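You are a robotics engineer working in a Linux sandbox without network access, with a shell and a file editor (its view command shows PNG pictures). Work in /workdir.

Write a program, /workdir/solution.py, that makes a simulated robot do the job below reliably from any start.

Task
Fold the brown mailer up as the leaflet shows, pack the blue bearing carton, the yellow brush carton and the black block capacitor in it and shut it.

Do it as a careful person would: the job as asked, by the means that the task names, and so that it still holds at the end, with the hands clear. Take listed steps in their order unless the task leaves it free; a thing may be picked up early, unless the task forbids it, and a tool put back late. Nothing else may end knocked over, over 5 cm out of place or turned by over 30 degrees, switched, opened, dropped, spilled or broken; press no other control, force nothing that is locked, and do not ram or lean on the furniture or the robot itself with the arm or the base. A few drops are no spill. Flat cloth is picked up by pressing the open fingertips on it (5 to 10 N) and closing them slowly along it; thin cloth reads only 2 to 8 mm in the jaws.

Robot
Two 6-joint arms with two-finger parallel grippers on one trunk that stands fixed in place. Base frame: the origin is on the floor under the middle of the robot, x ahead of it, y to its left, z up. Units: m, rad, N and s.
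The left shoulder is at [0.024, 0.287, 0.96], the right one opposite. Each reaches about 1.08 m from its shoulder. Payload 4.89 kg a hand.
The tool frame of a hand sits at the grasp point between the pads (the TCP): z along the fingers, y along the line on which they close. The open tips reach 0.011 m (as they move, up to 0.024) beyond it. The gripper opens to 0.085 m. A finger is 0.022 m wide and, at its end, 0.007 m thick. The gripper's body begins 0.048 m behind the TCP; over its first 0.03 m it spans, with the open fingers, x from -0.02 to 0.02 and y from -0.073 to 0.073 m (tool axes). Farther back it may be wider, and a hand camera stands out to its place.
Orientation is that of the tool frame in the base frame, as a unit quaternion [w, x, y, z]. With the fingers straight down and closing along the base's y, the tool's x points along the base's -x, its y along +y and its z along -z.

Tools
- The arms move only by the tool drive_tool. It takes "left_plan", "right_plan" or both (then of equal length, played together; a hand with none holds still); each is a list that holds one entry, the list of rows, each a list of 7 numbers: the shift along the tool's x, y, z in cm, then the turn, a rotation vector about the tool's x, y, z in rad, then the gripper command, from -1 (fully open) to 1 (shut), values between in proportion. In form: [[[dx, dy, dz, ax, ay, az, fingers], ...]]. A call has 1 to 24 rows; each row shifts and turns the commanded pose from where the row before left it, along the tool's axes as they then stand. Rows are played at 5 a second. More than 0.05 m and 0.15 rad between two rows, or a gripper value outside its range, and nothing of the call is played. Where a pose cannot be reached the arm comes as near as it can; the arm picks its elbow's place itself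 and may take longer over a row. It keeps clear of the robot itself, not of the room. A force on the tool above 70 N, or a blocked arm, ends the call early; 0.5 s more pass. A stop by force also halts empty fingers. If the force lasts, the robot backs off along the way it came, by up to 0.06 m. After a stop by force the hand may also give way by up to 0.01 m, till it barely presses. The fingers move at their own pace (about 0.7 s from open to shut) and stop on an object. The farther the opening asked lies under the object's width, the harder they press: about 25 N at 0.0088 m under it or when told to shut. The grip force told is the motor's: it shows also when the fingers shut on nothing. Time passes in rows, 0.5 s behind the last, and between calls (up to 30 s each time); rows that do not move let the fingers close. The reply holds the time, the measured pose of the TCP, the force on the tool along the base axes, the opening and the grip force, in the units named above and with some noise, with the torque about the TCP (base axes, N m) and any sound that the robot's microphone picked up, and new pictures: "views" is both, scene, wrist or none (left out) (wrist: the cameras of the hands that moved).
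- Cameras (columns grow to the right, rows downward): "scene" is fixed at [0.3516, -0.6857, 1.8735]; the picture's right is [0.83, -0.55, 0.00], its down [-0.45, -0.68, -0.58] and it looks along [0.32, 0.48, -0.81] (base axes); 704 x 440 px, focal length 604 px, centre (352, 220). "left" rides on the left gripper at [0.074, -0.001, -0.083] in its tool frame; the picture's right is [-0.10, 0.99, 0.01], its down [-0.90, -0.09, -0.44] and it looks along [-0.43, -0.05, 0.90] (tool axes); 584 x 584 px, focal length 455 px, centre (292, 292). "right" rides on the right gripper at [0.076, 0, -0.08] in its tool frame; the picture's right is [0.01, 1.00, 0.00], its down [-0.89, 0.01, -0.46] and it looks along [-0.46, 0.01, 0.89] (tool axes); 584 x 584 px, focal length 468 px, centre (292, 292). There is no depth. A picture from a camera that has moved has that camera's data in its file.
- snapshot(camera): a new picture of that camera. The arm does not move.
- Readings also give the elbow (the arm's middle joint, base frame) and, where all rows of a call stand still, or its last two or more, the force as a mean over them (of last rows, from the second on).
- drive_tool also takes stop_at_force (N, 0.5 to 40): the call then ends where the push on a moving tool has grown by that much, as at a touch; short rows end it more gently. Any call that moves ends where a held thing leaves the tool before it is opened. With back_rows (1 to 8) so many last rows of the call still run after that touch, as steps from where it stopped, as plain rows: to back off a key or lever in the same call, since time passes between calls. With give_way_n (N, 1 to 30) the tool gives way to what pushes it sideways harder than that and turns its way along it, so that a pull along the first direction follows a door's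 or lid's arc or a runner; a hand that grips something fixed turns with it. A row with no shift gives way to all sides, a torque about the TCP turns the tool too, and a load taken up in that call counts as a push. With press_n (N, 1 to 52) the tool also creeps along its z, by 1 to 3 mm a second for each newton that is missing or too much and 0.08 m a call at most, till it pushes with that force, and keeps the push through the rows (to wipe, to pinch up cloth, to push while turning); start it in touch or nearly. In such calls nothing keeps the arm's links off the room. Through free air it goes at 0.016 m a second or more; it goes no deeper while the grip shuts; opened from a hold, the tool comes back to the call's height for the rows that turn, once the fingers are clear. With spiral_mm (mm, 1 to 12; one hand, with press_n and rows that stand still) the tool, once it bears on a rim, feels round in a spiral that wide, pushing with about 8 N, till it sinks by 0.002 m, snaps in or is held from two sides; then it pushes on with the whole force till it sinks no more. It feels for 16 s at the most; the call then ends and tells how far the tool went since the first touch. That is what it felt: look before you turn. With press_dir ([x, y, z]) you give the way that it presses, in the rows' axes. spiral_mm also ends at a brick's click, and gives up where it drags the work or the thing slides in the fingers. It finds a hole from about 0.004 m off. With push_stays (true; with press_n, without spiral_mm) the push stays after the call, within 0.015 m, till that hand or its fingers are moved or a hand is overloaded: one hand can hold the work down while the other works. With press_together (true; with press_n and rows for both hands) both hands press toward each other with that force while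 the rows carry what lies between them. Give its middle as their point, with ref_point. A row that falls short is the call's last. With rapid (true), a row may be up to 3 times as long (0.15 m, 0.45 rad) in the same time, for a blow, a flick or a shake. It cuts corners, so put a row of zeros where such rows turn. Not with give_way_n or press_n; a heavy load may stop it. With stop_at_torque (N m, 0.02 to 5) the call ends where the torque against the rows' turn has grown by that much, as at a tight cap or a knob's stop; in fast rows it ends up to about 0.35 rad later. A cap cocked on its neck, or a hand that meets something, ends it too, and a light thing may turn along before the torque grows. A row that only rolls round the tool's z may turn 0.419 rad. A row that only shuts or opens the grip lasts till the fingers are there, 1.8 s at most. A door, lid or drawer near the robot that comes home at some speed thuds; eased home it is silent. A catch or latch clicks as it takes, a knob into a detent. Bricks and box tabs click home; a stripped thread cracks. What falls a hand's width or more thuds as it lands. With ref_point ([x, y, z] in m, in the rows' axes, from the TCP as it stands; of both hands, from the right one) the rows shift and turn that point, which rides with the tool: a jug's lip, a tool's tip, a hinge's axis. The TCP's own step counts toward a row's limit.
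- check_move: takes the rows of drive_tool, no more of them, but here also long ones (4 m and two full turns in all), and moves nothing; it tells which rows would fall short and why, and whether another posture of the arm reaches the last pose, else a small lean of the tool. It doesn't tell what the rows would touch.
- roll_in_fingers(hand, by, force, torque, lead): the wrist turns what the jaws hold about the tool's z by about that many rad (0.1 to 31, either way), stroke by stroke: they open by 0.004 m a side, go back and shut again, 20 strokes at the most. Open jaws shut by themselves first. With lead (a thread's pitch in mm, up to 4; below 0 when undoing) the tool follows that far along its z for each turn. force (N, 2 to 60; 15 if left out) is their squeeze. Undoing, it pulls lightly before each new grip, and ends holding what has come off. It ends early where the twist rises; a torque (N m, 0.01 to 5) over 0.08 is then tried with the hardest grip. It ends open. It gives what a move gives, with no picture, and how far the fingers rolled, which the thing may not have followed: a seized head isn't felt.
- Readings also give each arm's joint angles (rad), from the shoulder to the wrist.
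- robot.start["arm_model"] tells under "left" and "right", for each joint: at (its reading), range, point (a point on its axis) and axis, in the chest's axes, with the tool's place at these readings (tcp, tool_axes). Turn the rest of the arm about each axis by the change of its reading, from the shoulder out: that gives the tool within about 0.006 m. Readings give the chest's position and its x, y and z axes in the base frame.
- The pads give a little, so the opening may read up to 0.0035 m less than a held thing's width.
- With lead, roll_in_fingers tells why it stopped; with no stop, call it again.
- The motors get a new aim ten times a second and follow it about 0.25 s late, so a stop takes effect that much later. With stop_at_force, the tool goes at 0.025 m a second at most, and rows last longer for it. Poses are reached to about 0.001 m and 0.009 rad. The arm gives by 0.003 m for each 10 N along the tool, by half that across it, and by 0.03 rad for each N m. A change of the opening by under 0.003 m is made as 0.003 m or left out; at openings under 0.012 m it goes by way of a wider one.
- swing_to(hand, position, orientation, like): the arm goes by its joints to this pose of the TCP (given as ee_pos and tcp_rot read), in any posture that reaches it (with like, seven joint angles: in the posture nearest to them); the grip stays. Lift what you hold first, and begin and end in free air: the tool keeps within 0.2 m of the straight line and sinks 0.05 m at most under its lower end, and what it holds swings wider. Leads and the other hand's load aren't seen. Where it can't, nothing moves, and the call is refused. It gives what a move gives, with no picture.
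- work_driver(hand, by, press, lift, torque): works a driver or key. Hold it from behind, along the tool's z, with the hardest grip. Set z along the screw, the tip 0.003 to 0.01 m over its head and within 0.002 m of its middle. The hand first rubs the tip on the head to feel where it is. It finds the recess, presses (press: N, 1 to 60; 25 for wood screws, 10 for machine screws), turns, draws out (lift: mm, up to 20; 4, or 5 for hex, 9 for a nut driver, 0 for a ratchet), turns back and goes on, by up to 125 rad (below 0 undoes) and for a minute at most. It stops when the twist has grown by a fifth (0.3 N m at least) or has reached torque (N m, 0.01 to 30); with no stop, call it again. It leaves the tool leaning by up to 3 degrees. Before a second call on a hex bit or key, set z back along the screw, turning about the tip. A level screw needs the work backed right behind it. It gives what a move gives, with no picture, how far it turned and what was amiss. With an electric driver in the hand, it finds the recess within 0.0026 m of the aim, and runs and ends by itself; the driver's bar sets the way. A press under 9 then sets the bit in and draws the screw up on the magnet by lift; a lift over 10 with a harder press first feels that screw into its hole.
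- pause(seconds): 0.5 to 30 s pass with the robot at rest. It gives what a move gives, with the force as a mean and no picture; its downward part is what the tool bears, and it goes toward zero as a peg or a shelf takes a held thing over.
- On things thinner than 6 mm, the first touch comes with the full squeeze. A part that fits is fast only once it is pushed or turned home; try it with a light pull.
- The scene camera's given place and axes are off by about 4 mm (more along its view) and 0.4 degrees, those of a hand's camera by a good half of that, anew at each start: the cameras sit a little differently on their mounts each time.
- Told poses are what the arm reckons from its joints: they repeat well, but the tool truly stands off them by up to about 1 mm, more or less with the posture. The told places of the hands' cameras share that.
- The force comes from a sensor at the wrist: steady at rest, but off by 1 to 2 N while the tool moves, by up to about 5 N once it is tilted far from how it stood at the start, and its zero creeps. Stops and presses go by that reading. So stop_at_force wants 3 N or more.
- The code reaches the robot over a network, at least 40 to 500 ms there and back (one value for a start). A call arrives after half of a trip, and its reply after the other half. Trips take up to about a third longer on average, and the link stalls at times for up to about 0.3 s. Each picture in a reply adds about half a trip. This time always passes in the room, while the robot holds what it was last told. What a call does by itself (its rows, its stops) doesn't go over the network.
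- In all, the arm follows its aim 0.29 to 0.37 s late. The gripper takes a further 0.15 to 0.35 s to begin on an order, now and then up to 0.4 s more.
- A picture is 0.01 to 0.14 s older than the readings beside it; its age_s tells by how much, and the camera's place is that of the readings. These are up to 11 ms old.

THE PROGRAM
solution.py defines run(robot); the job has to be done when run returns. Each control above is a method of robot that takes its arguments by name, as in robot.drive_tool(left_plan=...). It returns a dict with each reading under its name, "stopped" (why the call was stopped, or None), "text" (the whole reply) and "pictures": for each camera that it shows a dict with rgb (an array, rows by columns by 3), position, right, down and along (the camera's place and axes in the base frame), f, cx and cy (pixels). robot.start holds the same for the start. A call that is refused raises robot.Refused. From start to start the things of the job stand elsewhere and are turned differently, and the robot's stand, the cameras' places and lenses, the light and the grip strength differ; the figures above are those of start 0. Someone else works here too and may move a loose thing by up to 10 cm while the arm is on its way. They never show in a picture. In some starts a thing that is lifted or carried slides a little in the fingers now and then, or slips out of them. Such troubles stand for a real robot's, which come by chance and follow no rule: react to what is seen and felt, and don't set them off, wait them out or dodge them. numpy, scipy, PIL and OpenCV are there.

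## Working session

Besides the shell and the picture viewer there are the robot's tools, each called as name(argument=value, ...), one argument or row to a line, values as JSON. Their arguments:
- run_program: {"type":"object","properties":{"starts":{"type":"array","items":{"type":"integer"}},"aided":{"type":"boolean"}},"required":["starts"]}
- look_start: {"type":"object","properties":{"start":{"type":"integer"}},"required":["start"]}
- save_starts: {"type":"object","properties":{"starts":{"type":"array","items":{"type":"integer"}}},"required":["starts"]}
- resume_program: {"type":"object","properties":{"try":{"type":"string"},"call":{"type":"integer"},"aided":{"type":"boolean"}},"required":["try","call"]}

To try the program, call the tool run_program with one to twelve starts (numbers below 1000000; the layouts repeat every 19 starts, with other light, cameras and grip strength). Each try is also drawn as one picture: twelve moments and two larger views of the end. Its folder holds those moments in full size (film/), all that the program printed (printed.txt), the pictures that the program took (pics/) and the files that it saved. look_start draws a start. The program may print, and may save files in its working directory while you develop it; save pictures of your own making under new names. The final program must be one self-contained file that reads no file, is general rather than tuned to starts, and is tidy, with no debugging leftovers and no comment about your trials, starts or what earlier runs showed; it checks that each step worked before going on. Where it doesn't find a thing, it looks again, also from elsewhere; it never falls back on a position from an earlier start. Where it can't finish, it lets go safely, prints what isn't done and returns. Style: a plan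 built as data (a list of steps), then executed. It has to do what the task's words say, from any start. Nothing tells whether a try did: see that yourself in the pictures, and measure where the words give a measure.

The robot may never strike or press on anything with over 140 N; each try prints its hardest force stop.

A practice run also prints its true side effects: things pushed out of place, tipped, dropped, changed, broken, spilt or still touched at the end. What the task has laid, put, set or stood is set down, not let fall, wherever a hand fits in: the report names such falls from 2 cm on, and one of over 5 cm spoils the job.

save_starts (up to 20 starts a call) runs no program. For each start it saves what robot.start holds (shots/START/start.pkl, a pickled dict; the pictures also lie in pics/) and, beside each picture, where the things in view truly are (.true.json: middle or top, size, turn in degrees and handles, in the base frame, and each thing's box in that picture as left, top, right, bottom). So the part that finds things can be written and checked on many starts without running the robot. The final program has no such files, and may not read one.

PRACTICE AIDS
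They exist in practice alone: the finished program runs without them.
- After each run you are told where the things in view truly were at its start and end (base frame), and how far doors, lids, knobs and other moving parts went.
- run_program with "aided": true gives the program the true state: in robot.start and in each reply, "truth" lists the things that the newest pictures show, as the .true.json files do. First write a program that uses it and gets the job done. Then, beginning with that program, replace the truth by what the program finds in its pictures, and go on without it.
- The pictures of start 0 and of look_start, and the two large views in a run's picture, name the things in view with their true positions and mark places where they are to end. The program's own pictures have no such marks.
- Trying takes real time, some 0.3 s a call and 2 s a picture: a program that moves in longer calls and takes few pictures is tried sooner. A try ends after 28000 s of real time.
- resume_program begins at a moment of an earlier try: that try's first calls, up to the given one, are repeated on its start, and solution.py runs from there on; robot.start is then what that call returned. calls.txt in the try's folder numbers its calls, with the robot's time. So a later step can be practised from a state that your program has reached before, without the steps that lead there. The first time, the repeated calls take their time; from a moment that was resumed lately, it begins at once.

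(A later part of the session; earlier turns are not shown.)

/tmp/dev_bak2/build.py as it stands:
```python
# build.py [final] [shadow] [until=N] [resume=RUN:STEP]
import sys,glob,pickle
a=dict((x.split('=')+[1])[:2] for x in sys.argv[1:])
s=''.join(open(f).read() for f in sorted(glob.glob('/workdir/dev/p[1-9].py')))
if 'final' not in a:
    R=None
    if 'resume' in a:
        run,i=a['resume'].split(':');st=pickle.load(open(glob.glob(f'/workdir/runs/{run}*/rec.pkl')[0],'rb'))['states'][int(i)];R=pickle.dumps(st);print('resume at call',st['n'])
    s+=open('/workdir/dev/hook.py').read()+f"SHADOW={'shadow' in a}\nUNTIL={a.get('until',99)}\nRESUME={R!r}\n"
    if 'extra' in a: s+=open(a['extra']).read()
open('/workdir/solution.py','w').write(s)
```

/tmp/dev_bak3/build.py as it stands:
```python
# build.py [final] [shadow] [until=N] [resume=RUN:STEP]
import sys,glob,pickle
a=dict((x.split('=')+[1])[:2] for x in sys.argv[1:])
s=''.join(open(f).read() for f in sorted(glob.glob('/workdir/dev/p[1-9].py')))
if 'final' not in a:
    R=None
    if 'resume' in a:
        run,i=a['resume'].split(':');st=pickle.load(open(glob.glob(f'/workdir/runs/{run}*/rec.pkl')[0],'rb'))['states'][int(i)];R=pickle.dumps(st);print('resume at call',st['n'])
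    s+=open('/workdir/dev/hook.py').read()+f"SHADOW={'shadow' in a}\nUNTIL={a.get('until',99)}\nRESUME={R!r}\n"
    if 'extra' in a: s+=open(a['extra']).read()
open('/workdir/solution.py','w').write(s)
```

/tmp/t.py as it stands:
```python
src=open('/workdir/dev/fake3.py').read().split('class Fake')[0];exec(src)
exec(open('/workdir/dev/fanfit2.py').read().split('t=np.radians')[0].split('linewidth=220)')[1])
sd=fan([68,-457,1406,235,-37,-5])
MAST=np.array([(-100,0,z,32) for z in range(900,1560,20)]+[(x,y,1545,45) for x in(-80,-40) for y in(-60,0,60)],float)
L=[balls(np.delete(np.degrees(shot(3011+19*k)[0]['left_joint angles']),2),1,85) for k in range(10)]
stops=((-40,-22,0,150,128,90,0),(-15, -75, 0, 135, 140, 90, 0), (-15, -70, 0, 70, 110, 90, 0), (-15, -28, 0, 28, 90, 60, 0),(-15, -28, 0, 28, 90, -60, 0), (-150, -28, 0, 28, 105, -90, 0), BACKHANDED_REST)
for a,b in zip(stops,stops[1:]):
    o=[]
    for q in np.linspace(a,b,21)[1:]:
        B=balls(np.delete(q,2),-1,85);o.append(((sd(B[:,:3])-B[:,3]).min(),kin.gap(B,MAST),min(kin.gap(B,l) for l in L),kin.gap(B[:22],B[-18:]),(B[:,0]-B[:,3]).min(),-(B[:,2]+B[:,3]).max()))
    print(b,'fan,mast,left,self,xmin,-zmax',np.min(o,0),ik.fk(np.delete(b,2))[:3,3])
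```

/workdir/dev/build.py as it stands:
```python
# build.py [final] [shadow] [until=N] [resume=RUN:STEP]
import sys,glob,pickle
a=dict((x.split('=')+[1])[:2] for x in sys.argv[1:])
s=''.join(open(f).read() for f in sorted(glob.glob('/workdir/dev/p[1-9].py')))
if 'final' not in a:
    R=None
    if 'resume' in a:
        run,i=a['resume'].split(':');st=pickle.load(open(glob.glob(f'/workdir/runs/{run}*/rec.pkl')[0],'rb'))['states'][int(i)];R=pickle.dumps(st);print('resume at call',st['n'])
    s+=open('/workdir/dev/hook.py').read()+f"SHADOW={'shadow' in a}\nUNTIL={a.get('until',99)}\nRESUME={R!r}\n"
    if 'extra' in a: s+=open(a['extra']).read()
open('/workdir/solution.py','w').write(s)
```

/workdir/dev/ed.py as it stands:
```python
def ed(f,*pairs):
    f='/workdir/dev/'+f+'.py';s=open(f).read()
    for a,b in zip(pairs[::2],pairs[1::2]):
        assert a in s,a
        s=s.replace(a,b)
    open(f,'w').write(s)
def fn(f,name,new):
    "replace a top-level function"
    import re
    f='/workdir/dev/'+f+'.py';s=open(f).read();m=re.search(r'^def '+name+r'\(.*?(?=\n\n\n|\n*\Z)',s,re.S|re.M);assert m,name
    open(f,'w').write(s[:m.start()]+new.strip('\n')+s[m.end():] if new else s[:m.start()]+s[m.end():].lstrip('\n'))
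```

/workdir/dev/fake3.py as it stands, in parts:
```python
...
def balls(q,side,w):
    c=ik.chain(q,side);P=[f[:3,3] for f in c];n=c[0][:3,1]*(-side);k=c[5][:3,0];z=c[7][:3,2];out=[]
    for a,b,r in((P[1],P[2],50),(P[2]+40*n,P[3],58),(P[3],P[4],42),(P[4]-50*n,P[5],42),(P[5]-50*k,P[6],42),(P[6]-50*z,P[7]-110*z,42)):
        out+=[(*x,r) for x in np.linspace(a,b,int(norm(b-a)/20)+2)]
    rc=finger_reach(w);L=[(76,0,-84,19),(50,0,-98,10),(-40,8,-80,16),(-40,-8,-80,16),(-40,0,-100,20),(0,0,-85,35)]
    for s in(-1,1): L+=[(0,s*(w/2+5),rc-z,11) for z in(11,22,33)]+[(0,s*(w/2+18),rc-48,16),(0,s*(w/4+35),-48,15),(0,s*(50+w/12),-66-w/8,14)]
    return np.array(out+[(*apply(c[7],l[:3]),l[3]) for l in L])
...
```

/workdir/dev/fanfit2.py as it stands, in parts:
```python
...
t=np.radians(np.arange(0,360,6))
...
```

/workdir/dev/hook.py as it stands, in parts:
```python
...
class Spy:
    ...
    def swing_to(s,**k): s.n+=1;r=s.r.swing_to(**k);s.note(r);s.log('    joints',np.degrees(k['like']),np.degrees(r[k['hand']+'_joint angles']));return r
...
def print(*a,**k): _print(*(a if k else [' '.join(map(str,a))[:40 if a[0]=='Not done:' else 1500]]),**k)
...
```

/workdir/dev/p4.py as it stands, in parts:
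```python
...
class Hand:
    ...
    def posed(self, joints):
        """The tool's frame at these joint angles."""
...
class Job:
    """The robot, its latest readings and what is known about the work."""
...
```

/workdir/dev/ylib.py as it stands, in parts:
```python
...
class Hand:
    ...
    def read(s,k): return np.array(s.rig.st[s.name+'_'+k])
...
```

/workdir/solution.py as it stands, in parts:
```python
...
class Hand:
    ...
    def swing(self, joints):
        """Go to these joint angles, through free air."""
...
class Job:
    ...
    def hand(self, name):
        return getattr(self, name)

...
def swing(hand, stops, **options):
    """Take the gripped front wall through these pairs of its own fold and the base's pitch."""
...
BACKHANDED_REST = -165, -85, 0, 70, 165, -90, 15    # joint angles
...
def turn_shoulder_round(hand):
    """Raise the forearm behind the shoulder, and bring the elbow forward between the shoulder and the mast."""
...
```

```bash
cd /workdir && cat dev/p4.py; OMP_NUM_THREADS=1 python3 /tmp/t.py
```

```text
# ---------------------------------------------------------------- moving

OPEN = 85
FINGER_HALF_WIDTH = 10.4
TIP_THICKNESS = 4.3
FINGERS_DOWN = np.diag([-1., 1., -1., 1.])
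ROWS_PER_CALL = 24
UPPER_ARM, FOREARM = 425, 392
WRIST_ASIDE, WRIST_AHEAD, WRIST_TO_GRASP = 134, 100, 242

Pose = namedtuple('Pose', 'frame width')


class Blocked(Trouble):
    """An arm has touched something in the room."""


class Slipped(Exception):
    """What a hand held has left its fingers."""


def finger_reach(width):
    """How far the fingertips stand beyond the grasp point at this opening."""
    return np.sqrt(57.5 ** 2 - (width / 2 - 5.7) ** 2) - 33


def moved(pose, motion):
    return Pose(motion @ pose.frame, pose.width)


class Hand:
    def __init__(self, job, name):
        self.job, self.name = job, name
        self.side = 1 if name == 'left' else -1
        self.arm = job.robot.start['arm_model'][name]
        self.chest = 1000 * np.array(job.robot.start['chest position'])
        self.shoulder = self.chest + 1000 * np.array(self.arm['point'][0])
        self.aim = Pose(self.frame, OPEN)
        self.holds = None
        self.swung = None    # the front wall's fold and the base's pitch, while it grips that wall

    def reading(self, key):
        return np.asarray(self.job.state[f'{self.name}_{key}'], float)

    @property
    def frame(self):
        frame = shift(*1000 * self.reading('ee_pos'))
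        frame[:3, :3] = Rotation.from_quat(np.roll(self.reading('tcp_rot'), -1)).as_matrix()
        return frame

    @property
    def width(self):
        return 1000 * float(self.reading('width'))

    @property
    def joints(self):
        return np.degrees(self.reading('joint angles'))

    @property
    def backhanded(self):
        """Whether the shoulder is turned round, so that the arm reaches the table only at full stretch."""
        return abs(self.joints[0]) > 90

    @property
    def grips_something(self):
        return self.width > self.aim.width + 1.2

    @property
    def other(self):
        return self.job.right if self is self.job.left else self.job.left

    def attitude(self, forward, inward, spin):
        """Fingers down, leaning forward and inward; spin takes the camera round to the outer side."""
        return turn(-self.side * inward, -forward, 0) @ turn(0, 0, -self.side * spin) @ FINGERS_DOWN

    def at(self, place, lean, width=0, point=(0, 0, 0), frame=None):
        """The pose that brings a point, given from the middle of the fingertips, to (u, out, z)."""
        u, out, z = place
        x, y, along = point
        return Pose((self.job.mailer.frame if frame is None else frame) @ shift(u, self.side * out, z)
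                    @ self.attitude(*lean) @ shift(-x, self.side * y, -along - finger_reach(width)), width)

    def above(self, height, spot, lean, width):
        """The pose that has the fingertips' lowest corner at this height over the table."""
        up = self.attitude(*lean)[2]
        corner = FINGER_HALF_WIDTH * abs(up[0]) + (width / 2 + TIP_THICKNESS) * abs(up[1])
        return self.at((*spot, height + corner), lean, width)

    def by(self, u, out, z, width=None):
        """The present aim, shifted along the mailer's axes."""
        step = self.job.mailer.frame[:3, :3] @ (u, self.side * out, z)
        return Pose(shift(*step) @ self.aim.frame, self.aim.width if width is None else width)

    def outward(self, place):
        """The level direction from the shoulder to a place."""
        away = (place - self.shoulder)[:2]
        return away / norm(away)

    def posed(self, joints):
        """The tool's frame at these joint angles."""
        frame = shift(*self.chest)
        for point, axis, change in zip(self.arm['point'], self.arm['axis'], joints - np.degrees(self.arm['at'])):
            frame = frame @ turn_about(1000 * np.array(point), change * np.array(axis))
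        tool = shift(*1000 * np.array(self.arm['tcp']))
        tool[:3, :3] = np.transpose(self.arm['tool_axes'])
        return frame @ tool

    def overreach(self, frame):
        """How much too far out a tool frame lies for the arm; below 0 if it is too near."""
        wrist = apply(frame, (0, 0, -WRIST_TO_GRASP)) - self.shoulder
        aside = np.degrees(np.arcsin(min(1, WRIST_ASIDE / norm(wrist[:2]))))
        heading = bearing(wrist) + aside * np.sign(self.shoulder[1]) * (-1 if self.backhanded else 1)
        lean = bearing((-frame[2, 2], frame[:2, 2] @ (cos(heading), sin(heading))))
        out, up = norm(wrist[:2]) * cos(aside) - WRIST_AHEAD * cos(lean), wrist[2] - WRIST_AHEAD * sin(lean)
        farthest = np.sqrt(max(0, (UPPER_ARM + FOREARM - 3) ** 2 - up ** 2))
        nearest = UPPER_ARM + np.sqrt(max(0, FOREARM ** 2 - (up + 27) ** 2)) if self.backhanded else 0
        return out - np.clip(out, nearest, farthest)

    def leant_into_reach(self, pose, near_work):
        """The pose, leant about the fingertips until the arm reaches it; close over the work it may not lean."""
        tips = apply(pose.frame, (0, 0, finger_reach(pose.width)))
        limit = np.clip((tips[2] - self.job.mailer.frame[2, 3] - 115) / 2, 0, 40) if near_work else 40
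        lean, frame = 0, pose.frame
        for _ in range(8 if self.overreach(frame) else 0):
            lean = np.clip(lean + np.degrees(self.overreach(frame) / WRIST_TO_GRASP), -limit, limit)
            frame = turn_about(tips, (0, -lean, 0)) @ pose.frame
        return Pose(frame, pose.width)

    def way_into_reach(self, pose):
        """The level shift that brings a pose within the arm's reach."""
        return shift(*-self.overreach(pose.frame) * self.outward(apply(pose.frame, (0, 0, -WRIST_TO_GRASP))), 0)

    def finger_corners(self):
        """Boxes around the fingers and the palm, which hide part of the hand's own picture."""
        inner, tip = self.width / 2 - 2, finger_reach(self.width) + 2
        boxes = [[(x, side * y, z) for x in (-14, 14) for y, z in
                  ((inner, tip), (inner + 18, tip), (inner, -50), (inner + 45, -50), (inner + 45, -30))]
                 for side in (-1, 1)]
        palm = [(x, y, -45) for x in (-20, 22) for y in (-70, 70)]
        return [apply(self.frame, box) for box in (*boxes, palm)]

    def waypoints(self, poses, step, twist):
        """The way through these poses, in rows of at most step mm and twist rad."""
        way, last = [], self.aim
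        for pose in poses:
            rotation = rotation_between(last.frame, pose.frame)
            opening = pose.width - last.width
            count = 1 + int(max(distance(last.frame, pose.frame) / step, norm(rotation) / twist,
                                abs(opening) / max(step, 3)))
            for part in np.arange(1, count + 1) / count:
                frame = (shift(*part * (pose.frame - last.frame)[:3, 3]) @ last.frame
                         @ turn(*np.degrees(part * rotation)))
                way.append(Pose(frame, last.width + opening * (part if abs(opening) > 7 else 1)))
            last = pose
        return way

    def rows(self, way):
        """The rows of drive_tool for these waypoints; the last one becomes the aim."""
        rows = []
        for pose in way:
            step = (inv(self.aim.frame) @ pose.frame)[:3, 3] / 10
            rotation = rotation_between(self.aim.frame, pose.frame)
            rows.append([float(x) for x in (*step, *rotation, 1 - 2 * np.clip(pose.width / OPEN, 0, 1))])
            self.aim = pose
        return rows

    def move(self, *poses, **options):
        return self.job.move({self: poses}, **options)

    def swing(self, joints):
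        """Go to these joint angles, through free air."""
        frame = self.posed(joints)
        self.job.state = self.job.robot.swing_to(
            hand=self.name, position=(frame[:3, 3] / 1000).tolist(), like=np.radians(joints).tolist(),
            orientation=np.roll(Rotation.from_matrix(frame[:3, :3]).as_quat(), 1).tolist())
        self.aim = Pose(self.frame, self.aim.width)
        if self.job.state['stopped'] or 'leant on' in self.job.state['text']:
            raise Blocked('something stands in the way of an arm')

    def jaws(self, width):
        self.move(Pose(self.aim.frame, width), step=2 * OPEN)


class Job:
    """The robot, its latest readings and what is known about the work."""

    def __init__(self, robot):
        self.robot, self.state = robot, robot.start
        self.cameras = {name: Camera(name) for name in ('scene', 'left', 'right')}
        self.hands = self.left, self.right = Hand(self, 'left'), Hand(self, 'right')
        self.lead, self.aid = self.right, self.left    # where either hand would do, the lead works and the aid holds
        self.mailer = self.table = None
        self.clicks = 0
        self.packed = []    # v of the things in the tray

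    @property
    def holds_mailer(self):
        return any(hand.holds == 'mailer' for hand in self.hands)

    def hand(self, name):
        return getattr(self, name)

    def view(self, hand=None):
        """A new picture from a hand's camera, or else from the scene camera."""
        name = hand.name if hand else 'scene'
        picture = self.robot.snapshot(camera=name)['pictures'][name]
        return View(self.cameras[name], picture, hand.finger_corners() if hand else ())

    def look(self, *hands):
        return [self.view(), *map(self.view, hands)]

    def wait(self, seconds):
        self.state = self.robot.pause(seconds=seconds)

    def reachable_ways(self, paths, step, twist):
        """Ways of equal length for the hands. Out of reach, a hand leans, or else the held mailer comes to it."""
        if self.aid.backhanded:
            paths = {hand: paths.get(hand, [hand.aim]) for hand in self.hands}
            step, twist = min(step, 12), min(twist, .05)
        ways = {hand: hand.waypoints(poses, step, twist) for hand, poses in paths.items()}
        reachable, slid = {hand: [] for hand in ways}, np.eye(4)
        for row in range(max(map(len, ways.values()))):
            poses = {hand: hand.leant_into_reach(moved(way[:row + 1][-1], slid), self.holds_mailer)
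                     for hand, way in ways.items()}
            slide = np.eye(4)
            if self.aid.backhanded and self.holds_mailer:
                slide = self.aid.way_into_reach(poses[self.aid])
            slid = slide @ slid
            for hand, pose in poses.items():
                reachable[hand].append(moved(pose, slide))
        self.mailer = self.mailer and self.mailer._replace(frame=slid @ self.mailer.frame)
        return reachable

    def move(self, paths, step=40, twist=.14, touch=None):
        """Lead the hands through their poses together. With touch (N), tell whether that force ended it."""
        ways = self.reachable_ways(paths, step, twist)
        count = max(map(len, ways.values()))
        options = {'stop_at_force': touch} if touch else {}
        done = 0
        while done < count:
            plans = {f'{hand.name}_plan': [hand.rows(way[done:done + ROWS_PER_CALL])] for hand, way in ways.items()}
            backing_off = 'leant on' in self.state['text']
            self.state = self.robot.drive_tool(**plans, **options)
            text, stopped = self.state['text'], self.state['stopped']
            self.clicks += text.count('click')
            cut_short = re.search(r'(?:stopped in|out of reach.*?) row (\d+).*', text)
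            done += int(cut_short[1]) if cut_short else ROWS_PER_CALL
            due = {hand: ways[hand][:done][-1] if hand in ways else hand.aim for hand in self.hands}
            for hand in self.hands if stopped else ways if cut_short else ():
                hand.aim = Pose(hand.frame, due[hand].width)
            self.check_holds()
            if 'leant on' in text and not backing_off or 'was blocked' in text:
                raise Blocked('something stands in the way of an arm')
            if 'left the tool' in text:
                self.move({hand: [pose] for hand, pose in due.items()}, step=4)    # card only shifted under a finger
            elif stopped and touch:
                return True
            elif stopped or cut_short and max(distance(hand.frame, due[hand].frame) for hand in ways) > 8:
                raise Trouble(cut_short[0] if cut_short else stopped)
            elif cut_short and done < count:
                return self.move({hand: way[done:] for hand, way in ways.items()}, step, twist, touch)
        return False

    def check_holds(self):
        for hand in self.hands:
            if hand.holds and not hand.grips_something:
                hand.holds = None
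                raise Slipped()
(-15, -75, 0, 135, 140, 90, 0) fan,mast,left,self,xmin,-zmax [   -0.    29.   279.   112.  -393. -1416.] [ 273. -338. 1322.]
(-15, -70, 0, 70, 110, 90, 0) fan,mast,left,self,xmin,-zmax [   56.    89.   400.   266.  -411. -1700.] [-104. -237. 1674.]
(-15, -28, 0, 28, 90, 60, 0) fan,mast,left,self,xmin,-zmax [  161.    96.   343.   389.  -405. -1887.] [ 136. -176. 1827.]
(-15, -28, 0, 28, 90, -60, 0) fan,mast,left,self,xmin,-zmax [  161.   107.   343.   389.  -314. -1887.] [-269.  -68. 1827.]
(-150, -28, 0, 28, 105, -90, 0) fan,mast,left,self,xmin,-zmax [  102.    88.   274.   357.  -279. -1886.] [ 525. -306. 1761.]
(-165, -85, 0, 70, 165, -90, 15) fan,mast,left,self,xmin,-zmax [  115.   300.   351.   193.    46. -1870.] [ 698. -388. 1134.]
```

```bash
cd /workdir && cat > /tmp/t2.py <<'EOF'
exec(open('/tmp/t.py').read().split('stops=')[0])
def leg(a,b,pr=False):
    o=[]
    for q in np.linspace(a,b,11):
        B=balls(np.delete(q,2),-1,85);d=sd(B[:,:3])-B[:,3]
        o.append((d.min(),kin.gap(B,MAST),min(kin.gap(B,l) for l in L),kin.gap(B[:22],B[-18:])))
        if pr:print(q,o[-1],d.argmin(),len(d))
    return np.min(o[1:],0)
a=(-40,-22,0,150,128,90,0)
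leg(a,(-15, -75, 0, 135, 140, 90, 0),True)
for b in [(-15,-75,0,150,135,90,0),(-15,-80,0,148,135,90,0),(-10,-75,0,150,135,90,0),(-15,-45,0,152,125,90,0),(-10,-45,0,152,125,90,0),(-5,-30,0,150,125,90,0),(-15,-30,0,150,125,90,0)]:
    print(b,leg(a,b),leg(b,(-15, -75, 0, 135, 140, 90, 0)),leg(b,(-15, -70, 0, 70, 110, 90, 0)))
EOF
OMP_NUM_THREADS=1 python3 /tmp/t2.py
```

```text
[-40. -22.   0. 150. 128.  90.   0.] (np.float64(51.92608392240744), np.float64(141.3854804788762), np.float64(301.41981820793507), np.float64(104.81886519139655)) 44 102
[-38. -27.   0. 148. 129.  90.   0.] (np.float64(56.93974686885687), np.float64(106.40443911566993), np.float64(287.1985041956102), np.float64(118.40977857998024)) 45 102
[-35. -33.   0. 147. 130.  90.   0.] (np.float64(60.01451976624455), np.float64(71.13943602391186), np.float64(280.9963676402501), np.float64(132.20192716263756)) 46 102
[-32. -38.   0. 146. 132.  90.   0.] (np.float64(49.46197092176624), np.float64(44.444853452418954), np.float64(280.3811753429023), np.float64(146.15277152092662)) 54 102
[-30. -43.   0. 144. 133.  90.   0.] (np.float64(36.72898646706972), np.float64(30.816547814091706), np.float64(289.53396330400705), np.float64(160.22803868190394)) 54 102
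[-28. -48.   0. 142. 134.  90.   0.] (np.float64(24.270175231788357), np.float64(31.945036949669642), np.float64(307.55250168486066), np.float64(174.39955613574952)) 54 102
[-25. -54.   0. 141. 135.  90.   0.] (np.float64(11.827887171880207), np.float64(46.86574527360935), np.float64(332.98947378694146), np.float64(188.64371049033133)) 54 102
[-22. -59.   0. 140. 136.  90.   0.] (np.float64(0.5403908250815803), np.float64(69.04420017461047), np.float64(361.9558627237461), np.float64(202.9403386908283)) 54 102
[-20. -64.   0. 138. 138.  90.   0.] (np.float64(3.6339985360325215), np.float64(94.96245855874972), np.float64(383.35885910849413), np.float64(217.27192128447405)) 54 102
[-18. -70.   0. 136. 139.  90.   0.] (np.float64(22.310084978673828), np.float64(121.70384497539774), np.float64(406.2457347184612), np.float64(231.62298873975686)) 54 102
[-15. -75.   0. 135. 140.  90.   0.] (np.float64(48.315657385215616), np.float64(144.50755178170587), np.float64(406.40548976020796), np.float64(245.9796797078646)) 54 102
(-15, -75, 0, 150, 135, 90, 0) [ 47.  31. 280. 107.] [ 39. 145. 406. 136.] [ 38.  89. 400. 174.]
(-15, -80, 0, 148, 135, 90, 0) [ 40.  26. 279. 108.] [ 47. 144. 406. 148.] [ 56.  85. 400. 187.]
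(-10, -75, 0, 150, 135, 90, 0) [ 47.  37. 283. 107.] [ 37. 145. 406. 136.] [ 33.  90. 407. 174.]
(-15, -45, 0, 152, 125, 90, 0) [ 57.  64. 293.  83.] [  9. 104. 376.  99.] [-31.  91. 374. 136.]
(-10, -45, 0, 152, 125, 90, 0) [ 57.  71. 295.  83.] [  9. 132. 402.  99.] [-33.  96. 401. 136.]
(-5, -30, 0, 150, 125, 90, 0) [ 54. 103. 301.  97.] [  2. 136. 390. 111.] [-47.  98. 389. 149.]
(-15, -30, 0, 150, 125, 90, 0) [ 54.  96. 300.  97.] [  2.  97. 348. 111.] [-44.  91. 348. 149.]
```

```bash
cd /workdir && cat > /tmp/e.py <<'EOF'
exec(open('/workdir/dev/ed.py').read())
fn('p5','turn_shoulder_round','''def turn_shoulder_round(hand):
    """Raise the forearm behind the shoulder, and bring the elbow forward between the shoulder and the mast."""
    stops = (hand.joints, (-15, -45, 0, 152, 125, 90, 0), (-15, -80, 0, 148, 135, 90, 0), (-15, -70, 0, 70, 110, 90, 0),
             (-15, -28, 0, 28, 90, 60, 0), (-15, -28, 0, 28, 90, -60, 0), (-150, -28, 0, 28, 105, -90, 0),
             BACKHANDED_REST)
    for start, end in zip(stops, stops[1:]):
        for joints in np.linspace(start, end, 6)[1:]:
            hand.swing(joints)
''')
EOF
cat dev/ed.py; python3 /tmp/e.py; python3 dev/build.py; grep -n "def turn_shoulder_round" -A 10 solution.py
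```

```text
def ed(f,*pairs):
    f='/workdir/dev/'+f+'.py';s=open(f).read()
    for a,b in zip(pairs[::2],pairs[1::2]):
        assert a in s,a
        s=s.replace(a,b)
    open(f,'w').write(s)
def fn(f,name,new):
    "replace a top-level function"
    import re
    f='/workdir/dev/'+f+'.py';s=open(f).read();m=re.search(r'^def '+name+r'\(.*?(?=\n\n\n|\n*\Z)',s,re.S|re.M);assert m,name
    open(f,'w').write(s[:m.start()]+new.strip('\n')+s[m.end():] if new else s[:m.start()]+s[m.end():].lstrip('\n'))
951:def turn_shoulder_round(hand):
952-    """Raise the forearm behind the shoulder, and bring the elbow forward between the shoulder and the mast."""
953-    stops = (hand.joints, (-15, -45, 0, 152, 125, 90, 0), (-15, -80, 0, 148, 135, 90, 0), (-15, -70, 0, 70, 110, 90, 0),
954-             (-15, -28, 0, 28, 90, 60, 0), (-15, -28, 0, 28, 90, -60, 0), (-150, -28, 0, 28, 105, -90, 0),
955-             BACKHANDED_REST)
956-    for start, end in zip(stops, stops[1:]):
957-        for joints in np.linspace(start, end, 6)[1:]:
958-            hand.swing(joints)
959-
960-
961-def bring_elbows_forward(job):
```

run_program(
  starts=[3049],
  aided=true,
)

```text
start 3049: the program ran to its end; ended at 46 s after 37 calls; force stops 0; side effects: none; picture: runs/069_start3049/film.png
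truly, at the start (base frame, m): brown mailer middle [0.753, 0.157, 0.74], turned -95.0 degrees; blue bearing carton middle [0.787, -0.146, 0.755], turned -163.0 degrees; brown mailer inside top [0.756, 0.157, 0.741], turned -95.0 degrees; yellow brush carton middle [0.866, -0.109, 0.754], turned -5.0 degrees; black block capacitor middle [0.965, -0.091, 0.754], turned -59.0 degrees; brown mailer front wall middle [0.676, 0.163, 0.74], turned to -0.0 degrees (shut 90.0, open 0.0); brown mailer left front ear middle [0.687, 0.276, 0.74], turned to -0.0 degrees (shut 90.0, open 0.0); brown mailer left outer wall middle [0.764, 0.29, 0.74], turned to -0.0 degrees (shut 90.0, open 0.0); brown mailer right front ear middle [0.668, 0.051, 0.74], turned to -0.0 degrees (shut 90.0, open 0.0); brown mailer left wall top middle [0.767, 0.329, 0.74], turned to -0.0 degrees (shut 90.0, open 0.0); brown mailer left inner wall middle [0.77, 0.367, 0.74], turned to -0.0 degrees (shut 90.0, open 0.0); brown mailer back wall middle [0.829, 0.15, 0.74], turned to -0.0 degrees (shut 90.0, open 0.0); brown mailer right outer wall middle [0.741, 0.023, 0.74], turned to -0.0 degrees (shut 90.0, open 0.0); brown mailer left back ear middle [0.837, 0.263, 0.74], turned to 0.0 degrees (shut 90.0, open 0.0); brown mailer right wall top middle [0.738, -0.015, 0.74], turned to -0.0 degrees (shut 90.0, open 0.0); brown mailer right back ear middle [0.818, 0.038, 0.74], turned to 0.0 degrees (shut 90.0, open 0.0)
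truly, at the end (base frame, m): brown mailer middle [0.753, 0.157, 0.74], turned -95.0 degrees; blue bearing carton middle [0.787, -0.146, 0.755], turned -163.0 degrees; brown mailer inside top [0.756, 0.157, 0.741], turned -95.0 degrees; yellow brush carton middle [0.866, -0.109, 0.754], turned -5.0 degrees; black block capacitor middle [0.965, -0.091, 0.754], turned -59.0 degrees; brown mailer front wall middle [0.676, 0.163, 0.74], turned to -0.0 degrees (shut 90.0, open 0.0); brown mailer left front ear middle [0.687, 0.276, 0.74], turned to -0.0 degrees (shut 90.0, open 0.0); brown mailer left outer wall middle [0.764, 0.29, 0.74], turned to -0.0 degrees (shut 90.0, open 0.0); brown mailer right front ear middle [0.668, 0.051, 0.74], turned to -0.0 degrees (shut 90.0, open 0.0); brown mailer left wall top middle [0.767, 0.329, 0.74], turned to -0.0 degrees (shut 90.0, open 0.0); brown mailer left inner wall middle [0.77, 0.367, 0.74], turned to -0.0 degrees (shut 90.0, open 0.0); brown mailer back wall middle [0.829, 0.15, 0.74], turned to -0.0 degrees (shut 90.0, open 0.0); brown mailer right outer wall middle [0.741, 0.023, 0.74], turned to -0.0 degrees (shut 90.0, open 0.0); brown mailer left back ear middle [0.837, 0.263, 0.74], turned to 0.0 degrees (shut 90.0, open 0.0); brown mailer right wall top middle [0.738, -0.015, 0.74], turned to -0.0 degrees (shut 90.0, open 0.0); brown mailer right back ear middle [0.818, 0.038, 0.74], turned to 0.0 degrees (shut 90.0, open 0.0)
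truly, parts that move: brown mailer front wall turns from 90 (shut) to 0 (open) degrees: -0 at the start, -0 to -0 on the way, -0 at the end; brown mailer left front ear turns from 90 (shut) to 0 (open) degrees: -0 at the start, -0 to -0 on the way, -0 at the end; brown mailer left outer wall turns from 90 (shut) to 0 (open) degrees: -0 at the start, -0 to -0 on the way, -0 at the end; brown mailer right front ear turns from 90 (shut) to 0 (open) degrees: -0 at the start, -0 to -0 on the way, -0 at the end; brown mailer left wall top turns from 90 (shut) to 0 (open) degrees: -0 at the start, -0 to -0 on the way, -0 at the end; brown mailer left inner wall turns from 90 (shut) to 0 (open) degrees: -0 at the start, -0 to -0 on the way, -0 at the end; brown mailer back wall turns from 90 (shut) to 0 (open) degrees: -0 at the start, -0 to -0 on the way, -0 at the end; brown mailer right outer wall turns from 90 (shut) to 0 (open) degrees: -0 at the start, -0 to -0 on the way, -0 at the end
Stopped at "bring the elbows forward": something stands in the way of an arm.
Not done: bring the elbows forward; find
```

```bash
cd /workdir && cat dev/hook.py; tail -30 runs/069_start3049/log.txt | cut -c1-400; cat runs/069_start3049/printed.txt | cut -c1-300
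```

```text
# ======================= DEV HOOK (not part of the final program)
import pickle,traceback,time as _time
np.set_printoptions(precision=1,suppress=True,linewidth=200)
_N={'front':'front wall','back':'back wall','lid':'lid','tuck':'tuck flap'}
for _s in('left','right'): _N.update({f'{_s} {a}':f'{_s} {b}' for a,b in(('front ear','front ear'),('back ear','back ear'),('outer','outer wall'),('rim','wall top'),('inner','inner wall'),('wing','lid wing'))})
_ab=lambda n:''.join(w[0] for w in n.split()).upper()
class Spy:
    def __init__(s,r): s.r=r;s.start=r.start;s.Refused=r.Refused;s.n=0;s.k=-1;s.seen={};s.all={t['name']:t for t in r.start.get('truth',[])};s.rec=[];s.f=open('log.txt','w');s.states={}
    def log(s,*a): print(*a,file=s.f,flush=True)
    def snapshot(s,camera):
        s.n+=1;r=s.r.snapshot(camera=camera)
        for t in r.get('truth',[]): s.seen[t['name']]=s.all[t['name']]=t
        return r
    def pause(s,**k): s.n+=1;r=s.r.pause(**k);s.note(r);return r
    def swing_to(s,**k): s.n+=1;r=s.r.swing_to(**k);s.note(r);s.log('    joints',np.degrees(k['like']),np.degrees(r[k['hand']+'_joint angles']));return r
    def drive_tool(s,**k): s.n+=1;s.seen={};r=s.r.drive_tool(**k);s.note(r);return r
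    def note(s,r):
        j=s.job;old,j.state=j.state,r;F=inv(j.mailer.frame) if j.mailer else np.eye(4)
        s.log('    .',s.n,*[f"{h.name[0].upper()}{apply(F@h.frame,(0,0,finger_reach(h.width)))} F{F[:3,:3]@h.reading('contact_force')} w{h.width:.1f} g{h.reading('grasp_force'):.0f}".replace('  ',' ').replace('  ',' ') for h in j.hands]);j.state=old
        odd=[l for l in r['text'].split('\n') if l and not l.startswith(('left_','right_','chest','time','left joints allow','right joints allow','stops so far'))]
        if odd: s.log('  !',s.n,[o[:110] for o in odd])
    def true(s,m):
        t=s.seen.get('brown mailer') or s.all.get('brown mailer')
        if not t: return None
        return Mailer(standing(t['centre'][0]*1000,t['centre'][1]*1000,m.frame[2,3],t['yaw']+90) if 'brown mailer' in s.seen else m.frame,m.folds).folded({k:s.seen['brown mailer '+n]['now'] for k,n in _N.items() if 'brown mailer '+n in s.seen})
    def cams(s): return {k:dict(vars(c)) for k,c in s.job.cameras.items()}
    def keep(s,kind,views,**k): s.rec.append(dict(kind=kind,step=s.step,pics=[v.tag for v in views],corners=[v.corners for v in views],cams=s.cams(),truth=dict(s.seen),**k))
def _err(a,b):
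    D=inv(b.frame)@a.frame;return np.array([*D[:2,3],bearing(D[:2,0])])
_view,_track,_thing,_perform,_run,_Job=Job.view,track,find_thing,perform,run,Job.__init__
def view_(job,hand=None):
    v=_view(job,hand);SPY.k+=1;SPY.v=v;v.tag=f'{SPY.n:03d}_{v.camera.name}_{SPY.k}';v.corners=hand.finger_corners() if hand else ();return v
Job.view=view_
def init_(job,robot):
    SPY.job=job
    if RESUME:
        st=pickle.loads(RESUME);robot.start={**robot.start,'arm_model':st['arm']}
        if 'left_ee_pos' not in robot.start: robot.start.update(robot.r.pause(seconds=.5));robot.n+=1
    _Job(job,robot)
    if RESUME:
        robot.n+=st['n'];job.mailer=Mailer(*st['mailer']);vars(job).update(st['job'])
        for k,c in st['cams'].items(): vars(job.cameras[k]).update(c)
        for h,d in zip(job.hands,st['hands']): vars(h).update(d);h.aim=Pose(*d['aim'])
        job.lead=job.hand(st['lead']);job.aid=job.lead.other
        del PLAN[:st['i']]
Job.__init__=init_
def track(views,mailer,measure=(),held=False):
    t0=_time.time();m=_track(views,mailer,measure,held);T=SPY.true(mailer)
    SPY.keep('track',views,prior=tuple(mailer),measure=measure,held=held,true=T and tuple(T))
    o=f"  see {views[0].tag[:3]} moved{_err(m,mailer)} n{[agreement([v],m) for v in views]} {_time.time()-t0:.0f}s "
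    o+=' '.join(f"{_ab(k)}={m.folds[k]:.0f}"+(f"({T.folds[k]:.0f})" if T else '') for k in _N if k in measure or k=='back' or T and abs(T.folds[k]-m.folds[k])>5)
    if T:
        o+=f' err{_err(m,T)}'
        if SHADOW and SPY.job.table is not None:
            if abs(_err(m,T)).max()>2.5: m=m._replace(frame=T.frame);o+=' OVERRIDE'
            bad={k:T.folds[k] for k in(*measure,'back','lid','tuck') if abs(T.folds[k]-m.folds[k])>4}
            if bad: m=m.folded(bad);o+=f' OVERRIDE {list(bad)}'
    SPY.log(o);return m
def find_thing(view,colour,table,*a):
    b=_thing(view,colour,table,*a);SPY.keep('thing',[view],colour=colour,table=table,mailer=tuple(SPY.job.mailer))
    o=f'  thing {view.tag} {colour} '+(f'{apply(inv(table),b.frame[:3,3])} {b.length:.0f}x{b.width:.0f} c{b.clarity:.2f}' if b else 'none')
    t=[t for n,t in SPY.all.items() if n.startswith(colour) and 'size' in t]
    if t:
        t=t[0];sz=np.array(t['size'])*1000;T=Block(standing(*np.array(t['centre'])*1000-(0,0,sz[2]/2),t['yaw']+90*(sz[0]<sz[1])),sz[:2].max(),sz[:2].min(),1)
        if b: e=_err(b,T);e[2]=(e[2]+45)%90-45;o+=f' err{e} true {sz}'
        if SHADOW and(not b or abs(e).max()>6): b=T;o+=' OVERRIDE'
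    SPY.log(o);return b
def perform(job,step):
    SPY.step=step.text;i=_ALL.index(step);SPY.log(f"#{i} {step.text} call {SPY.n} t {job.state['time']}")
    if job.mailer: SPY.states[i]=dict(i=i,n=SPY.n,mailer=tuple(job.mailer),cams=SPY.cams(),arm=SPY.start['arm_model'],job={k:v for k,v in vars(job).items() if k not in('robot','state','cameras','hands','left','right','mailer','lead','aid')},lead=job.lead.name,hands=[{**{k:v for k,v in vars(h).items() if k!='job'},'aim':tuple(h.aim)} for h in job.hands])
    if i>=UNTIL: raise SystemExit
    def act(*a):
        try: ok=step.action(*a)
        except Slipped: SPY.log('  SLIPPED');print('slipped in',step.text);raise
        if not ok: SPY.log('  CHECK FAILED');print('check failed in',step.text)
        return ok
    _perform(job,step._replace(action=act))
    if i==3: SPY.log('  at',job.mailer.frame[:3,3],job.table is not None and(job.table[:3,3],round(bearing(job.table[:2,0]),1)),*[c.correction for c in job.cameras.values()],SPY.all.get('brown mailer',{}).get('centre'))
_ALL=list(PLAN)
def run(robot):
    global SPY
    SPY=Spy(robot)
    try: _run(SPY)
    except SystemExit: pass
    except Exception: print(traceback.format_exc()[-1500:])
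    finally: SPY.log('END',SPY.n,SPY.job.state['time']);pickle.dump(dict(rec=SPY.rec,states=SPY.states),open('rec.pkl','wb'))
_edge=find_table_edge
def find_table_edge(views,mailer): SPY.keep('edge',views,mailer=tuple(mailer));return _edge(views,mailer)
_print=print
def print(*a,**k): _print(*(a if k else [' '.join(map(str,a))[:40 if a[0]=='Not done:' else 1500]]),**k)
_oij,_pick,_lit=offset_in_jaws,pick,lies_in_tray
def _true_thing(c):
    for n,t in SPY.all.items():
        if n.startswith(c) and 'size' in t: sz=np.array(t['size'])*1000;return Block(standing(*np.array(t['centre'])*1000-(0,0,sz[2]/2),t['yaw']+90*(sz[0]<sz[1])),sz[:2].max(),sz[:2].min(),1)
def offset_in_jaws(h,b):
    o=_oij(h,b);T=_true_thing(SPY.step.split()[2]);SPY.keep('jaws',[SPY.v],hand=h.frame,width=h.width,block=tuple(b),mailer=tuple(SPY.job.mailer))
    SPY.log('  offset',o,SPY.n,T and SPY.job.mailer.frame[:3,:3].T@(T.frame[:3,3]-apply(h.frame,(0,0,finger_reach(h.width)))));return o
def pick(h,b):
    T=_true_thing(SPY.step.split()[2]);SPY.keep('hover',[SPY.v],block=tuple(b));SPY.log(f'  hover {b.length:.0f}x{b.width:.0f} c{b.clarity:.2f}',T and _err(b,T));return _pick(h,b)
def lies_in_tray(h,c):
    n=SPY.n;r=_lit(h,c);SPY.keep('tray',[SPY.v],mailer=tuple(SPY.job.mailer));SPY.log('  in tray',r,(SPY.n-n)//2,np.array(SPY.job.packed));return r
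  ! 28 ['hardest press of base, trunk or arm so far: 53 N']
    joints [-29.9 -31.1   0.  150.9 127.   90.1   0.1] [-30.1 -31.3   0.  151.  127.1  89.9  -0.1]
    . 29 L[ 610.2 213.7 1029.7] F[-0.2 0.5 -0.2] w85.2 g0 R[ 344.3 -404.5 906.4] F[ 0.3 -0.8 0.5] w85.2 g0
  ! 29 ['hardest press of base, trunk or arm so far: 53 N']
    joints [-25.  -35.8   0.  151.3 126.4  90.1   0.1] [-25.1 -35.9   0.  151.3 126.2  89.8  -0.2]
    . 30 L[ 610.3 213.7 1029.7] F[-0.4 0.8 0. ] w85.2 g0 R[ 340.7 -379.6 921. ] F[ 0.3 -0.3 0.5] w85.2 g0
  ! 30 ['hardest press of base, trunk or arm so far: 53 N']
    joints [-20.  -40.4   0.  151.6 125.7  90.    0. ] [-19.9 -40.4   0.  151.8 126.   90.1   0.3]
    . 31 L[ 610.2 213.7 1029.7] F[-0.1 0.7 0. ] w85.2 g0 R[ 334. -354.8 935.8] F[ 0.8 -0.3 0.9] w85.2 g0
  ! 31 ['hardest press of base, trunk or arm so far: 53 N']
    joints [-15. -45.   0. 152. 125.  90.   0.] [-14.5 -44.7   0.  152.1 125.5  90.5   0.5]
    . 32 L[ 610.1 213.7 1029.8] F[ 0.3 0.8 -0.3] w85.2 g0 R[ 344.8 -357.6 981.9] F[0.8 0. 2.1] w85.2 g0
  ! 32 ['hardest press of base, trunk or arm so far: 53 N']
    joints [-15.  -52.    0.  151.2 127.   90.    0. ] [-14.9 -51.7   0.  151.1 127.1  90.1   0.3]
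    . 33 L[ 610.1 213.8 1029.7] F[-0.3 0.9 -0.1] w85.2 g0 R[ 347. -358.1 1029.8] F[ 0.6 -0.4 2.9] w85.2 g0
  ! 33 ['hardest press of base, trunk or arm so far: 53 N']
    joints [-15.  -59.    0.  150.4 129.   90.    0. ] [-15.1 -59.1   0.  150.5 129.   89.9   0.2]
    . 34 L[ 610.2 213.7 1029.7] F[0.4 0.4 0. ] w85.2 g0 R[ 341.6 -356.8 1078.3] F[ 1.4 -0.1 3.9] w85.2 g0
  ! 34 ['hardest press of base, trunk or arm so far: 53 N']
    joints [-15.  -66.    0.  149.6 131.   90.    0. ] [-14.6 -65.5   0.  149.5 131.1  90.4   0.4]
    . 35 L[ 610.3 213.8 1029.7] F[ 0. 0.3 -0.5] w85.2 g0 R[ 327.3 -352.8 1127.8] F[1.7 0.3 3.9] w85.2 g0
  ! 35 ['hardest press of base, trunk or arm so far: 53 N']
    joints [-15.  -73.    0.  148.8 133.   90.    0. ] [-13.1 -71.7   0.  148.7 134.1  91.8   1.1]
    . 36 L[ 610.2 213.7 1029.6] F[ 0. 1. -0.4] w85.2 g0 R[ 304.7 -346.8 1173.8] F[2.2 0.2 5.3] w85.2 g0
  ! 36 ['hardest press of base, trunk or arm so far: 53 N']
    joints [-15. -80.   0. 148. 135.  90.   0.] [ -1.2 -72.2   0.  148.8 143.1 102.7   5.4]
    . 37 L[ 609.2 214.7 1030.3] F[0. 0.6 0.3] w85.2 g0 R[ 264.9 -338. 1280.8] F[2.3 0.6 5.8] w85.2 g0
  ! 37 ['the right forearm leant on something, up to 61 N', 'hardest press of base, trunk or arm so far: 53 N', 'stopped (right hand): the arm was blocked; the commanded pose is now the measured one']
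    joints [-15.  -78.    0.  132.4 130.   90.    0. ] [ 34.  -59.5   0.  136.5 141.8 136.2  18.4]
END 37 45.8
Stopped at "bring the elbows forward": something stands in the way of an arm.
Not done: bring the elbows forward; find
```

```bash
cd /workdir && cat dev/build.py
cat > /tmp/x1.py <<'EOF'
def run(robot):
    job=Job(robot) if False else None
    global SPY
    SPY=Spy(robot);job=Job(SPY);h=job.right
    print(np.degrees(h.arm['range']))
    def go(q):
        try:
            f=h.posed(q);t=job.state['time']
            r=robot.swing_to(hand='right',position=(f[:3,3]/1000).tolist(),like=np.radians(q).tolist(),orientation=np.roll(Rotation.from_matrix(f[:3,:3]).as_quat(),1).tolist())
            job.state=r;print(np.array(q),'->',h.joints,round(r['time']-t,1),r['stopped'])
            return abs(h.joints-q).max()<8
        except robot.Refused as e: print(q,'REFUSED',str(e)[:200])
    for q in [(-20,-10,0,140,128,90,0),(-15,-30,0,150,125,90,0),(-15,-45,0,152,125,90,0),(-15,-66,0,150,131,90,0),(-15,-85,0,125,130,90,0),(-15, -70, 0, 70, 110, 90, 0),(-15,-50,0,50,100,75,0),(-15, -28, 0, 28, 90, 60, 0), (-15, -28, 0, 28, 90, -60, 0),(-60, -28, 0, 28, 95, -70, 0),(-105, -28, 0, 28, 100, -80, 0), (-150, -28, 0, 28, 105, -90, 0),(-158,-56,0,49,135,-90,7),BACKHANDED_REST]:
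        go(q)
EOF
python3 dev/build.py extra=/tmp/x1.py
```

```text
# build.py [final] [shadow] [until=N] [resume=RUN:STEP]
import sys,glob,pickle
a=dict((x.split('=')+[1])[:2] for x in sys.argv[1:])
s=''.join(open(f).read() for f in sorted(glob.glob('/workdir/dev/p[1-9].py')))
if 'final' not in a:
    R=None
    if 'resume' in a:
        run,i=a['resume'].split(':');st=pickle.load(open(glob.glob(f'/workdir/runs/{run}*/rec.pkl')[0],'rb'))['states'][int(i)];R=pickle.dumps(st);print('resume at call',st['n'])
    s+=open('/workdir/dev/hook.py').read()+f"SHADOW={'shadow' in a}\nUNTIL={a.get('until',99)}\nRESUME={R!r}\n"
    if 'extra' in a: s+=open(a['extra']).read()
open('/workdir/solution.py','w').write(s)
```

run_program(
  starts=[0],
  aided=true,
)

```text
start 0: the program crashed; ended at 0 s after 0 calls; force stops 0; side effects: none; picture: runs/070_start0/film.png
truly, at the start (base frame, m): brown mailer middle [0.726, 0.012, 0.729], turned -86.0 degrees; blue bearing carton middle [0.72, -0.328, 0.745], turned 178.0 degrees; brown mailer inside top [0.73, 0.012, 0.731], turned -86.0 degrees; yellow brush carton middle [0.824, -0.337, 0.745], turned -48.0 degrees; black block capacitor middle [0.916, -0.324, 0.746], turned -79.0 degrees; brown mailer left front ear middle [0.643, 0.119, 0.729], turned to -0.0 degrees (shut 90.0, open 0.0); brown mailer left outer wall middle [0.717, 0.146, 0.729], turned to -0.0 degrees (shut 90.0, open 0.0); brown mailer left wall top middle [0.714, 0.184, 0.729], turned to -0.0 degrees (shut 90.0, open 0.0); brown mailer front wall middle [0.649, 0.007, 0.729], turned to -0.0 degrees (shut 90.0, open 0.0); brown mailer left inner wall middle [0.711, 0.222, 0.729], turned to -0.0 degrees (shut 90.0, open 0.0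); brown mailer left back ear middle [0.793, 0.13, 0.729], turned to 0.0 degrees (shut 90.0, open 0.0); brown mailer back wall middle [0.803, 0.017, 0.729], turned to -0.0 degrees (shut 90.0, open 0.0); brown mailer right front ear middle [0.658, -0.106, 0.729], turned to -0.0 degrees (shut 90.0, open 0.0); brown mailer left lid wing middle [0.868, 0.134, 0.729], turned to 0.0 degrees (shut 90.0, open 0.0); order board middle [0.816, -0.325, 0.733], turned -95.0 degrees; brown mailer right inner wall middle [0.74, -0.198, 0.729], turned to -0.0 degrees (shut 90.0, open 0.0)
truly, at the end (base frame, m): brown mailer middle [0.726, 0.012, 0.729], turned -86.0 degrees; blue bearing carton middle [0.72, -0.328, 0.745], turned 178.0 degrees; brown mailer inside top [0.73, 0.012, 0.731], turned -86.0 degrees; yellow brush carton middle [0.824, -0.337, 0.745], turned -48.0 degrees; black block capacitor middle [0.916, -0.324, 0.746], turned -79.0 degrees; brown mailer left front ear middle [0.643, 0.119, 0.729], turned to -0.0 degrees (shut 90.0, open 0.0); brown mailer left outer wall middle [0.717, 0.146, 0.729], turned to -0.0 degrees (shut 90.0, open 0.0); brown mailer left wall top middle [0.714, 0.184, 0.729], turned to -0.0 degrees (shut 90.0, open 0.0); brown mailer front wall middle [0.649, 0.007, 0.729], turned to -0.0 degrees (shut 90.0, open 0.0); brown mailer left inner wall middle [0.711, 0.222, 0.729], turned to -0.0 degrees (shut 90.0, open 0.0); brown mailer left back ear middle [0.793, 0.13, 0.729], turned to 0.0 degrees (shut 90.0, open 0.0); brown mailer back wall middle [0.803, 0.017, 0.729], turned to -0.0 degrees (shut 90.0, open 0.0); brown mailer right front ear middle [0.658, -0.106, 0.729], turned to -0.0 degrees (shut 90.0, open 0.0); brown mailer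 left lid wing middle [0.868, 0.134, 0.729], turned to 0.0 degrees (shut 90.0, open 0.0); order board middle [0.816, -0.325, 0.733], turned -95.0 degrees; brown mailer right inner wall middle [0.74, -0.198, 0.729], turned to -0.0 degrees (shut 90.0, open 0.0)
truly, parts that move: brown mailer left front ear turns from 90 (shut) to 0 (open) degrees: -0 at the start, -0 to -0 on the way, -0 at the end; brown mailer left outer wall turns from 90 (shut) to 0 (open) degrees: -0 at the start, -0 to -0 on the way, -0 at the end; brown mailer left wall top turns from 90 (shut) to 0 (open) degrees: -0 at the start, -0 to -0 on the way, -0 at the end; brown mailer front wall turns from 90 (shut) to 0 (open) degrees: -0 at the start, -0 to -0 on the way, -0 at the end; brown mailer left inner wall turns from 90 (shut) to 0 (open) degrees: -0 at the start, -0 to -0 on the way, -0 at the end; brown mailer left back ear turns from 90 (shut) to 0 (open) degrees: 0 at the start, 0 to 0 on the way, 0 at the end; brown mailer back wall turns from 90 (shut) to 0 (open) degrees: -0 at the start, -0 to -0 on the way, -0 at the end; brown mailer right front ear turns from 90 (shut) to 0 (open) degrees: -0 at the start, -0 to -0 on the way, -0 at the end
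Traceback (most recent call last):
  File "solution.py", line 1743, in run
    print(np.degrees(h.arm['range']))
    ~~~~~^^^^^^^^^^^^^^^^^^^^^^^^^^^^
  File "solution.py", line 1724, in print
    def print(*a,**k): _print(*(a if k else [' '.join(map(str,a))[:40 if a[0]=='Not done:' else 1500]]),**k)
                                                                         ^^^^^^^^^^^^^^^^^
ValueError: The truth value of an array with more than one element is ambiguous. Use a.any() or a.all()
```

```bash
cd /workdir && sed -i "s/if a\[0\]=='Not done:'/if str(a[0])=='Not done:'/" dev/hook.py && python3 dev/build.py extra=/tmp/x1.py
```

```text
(no output)
```

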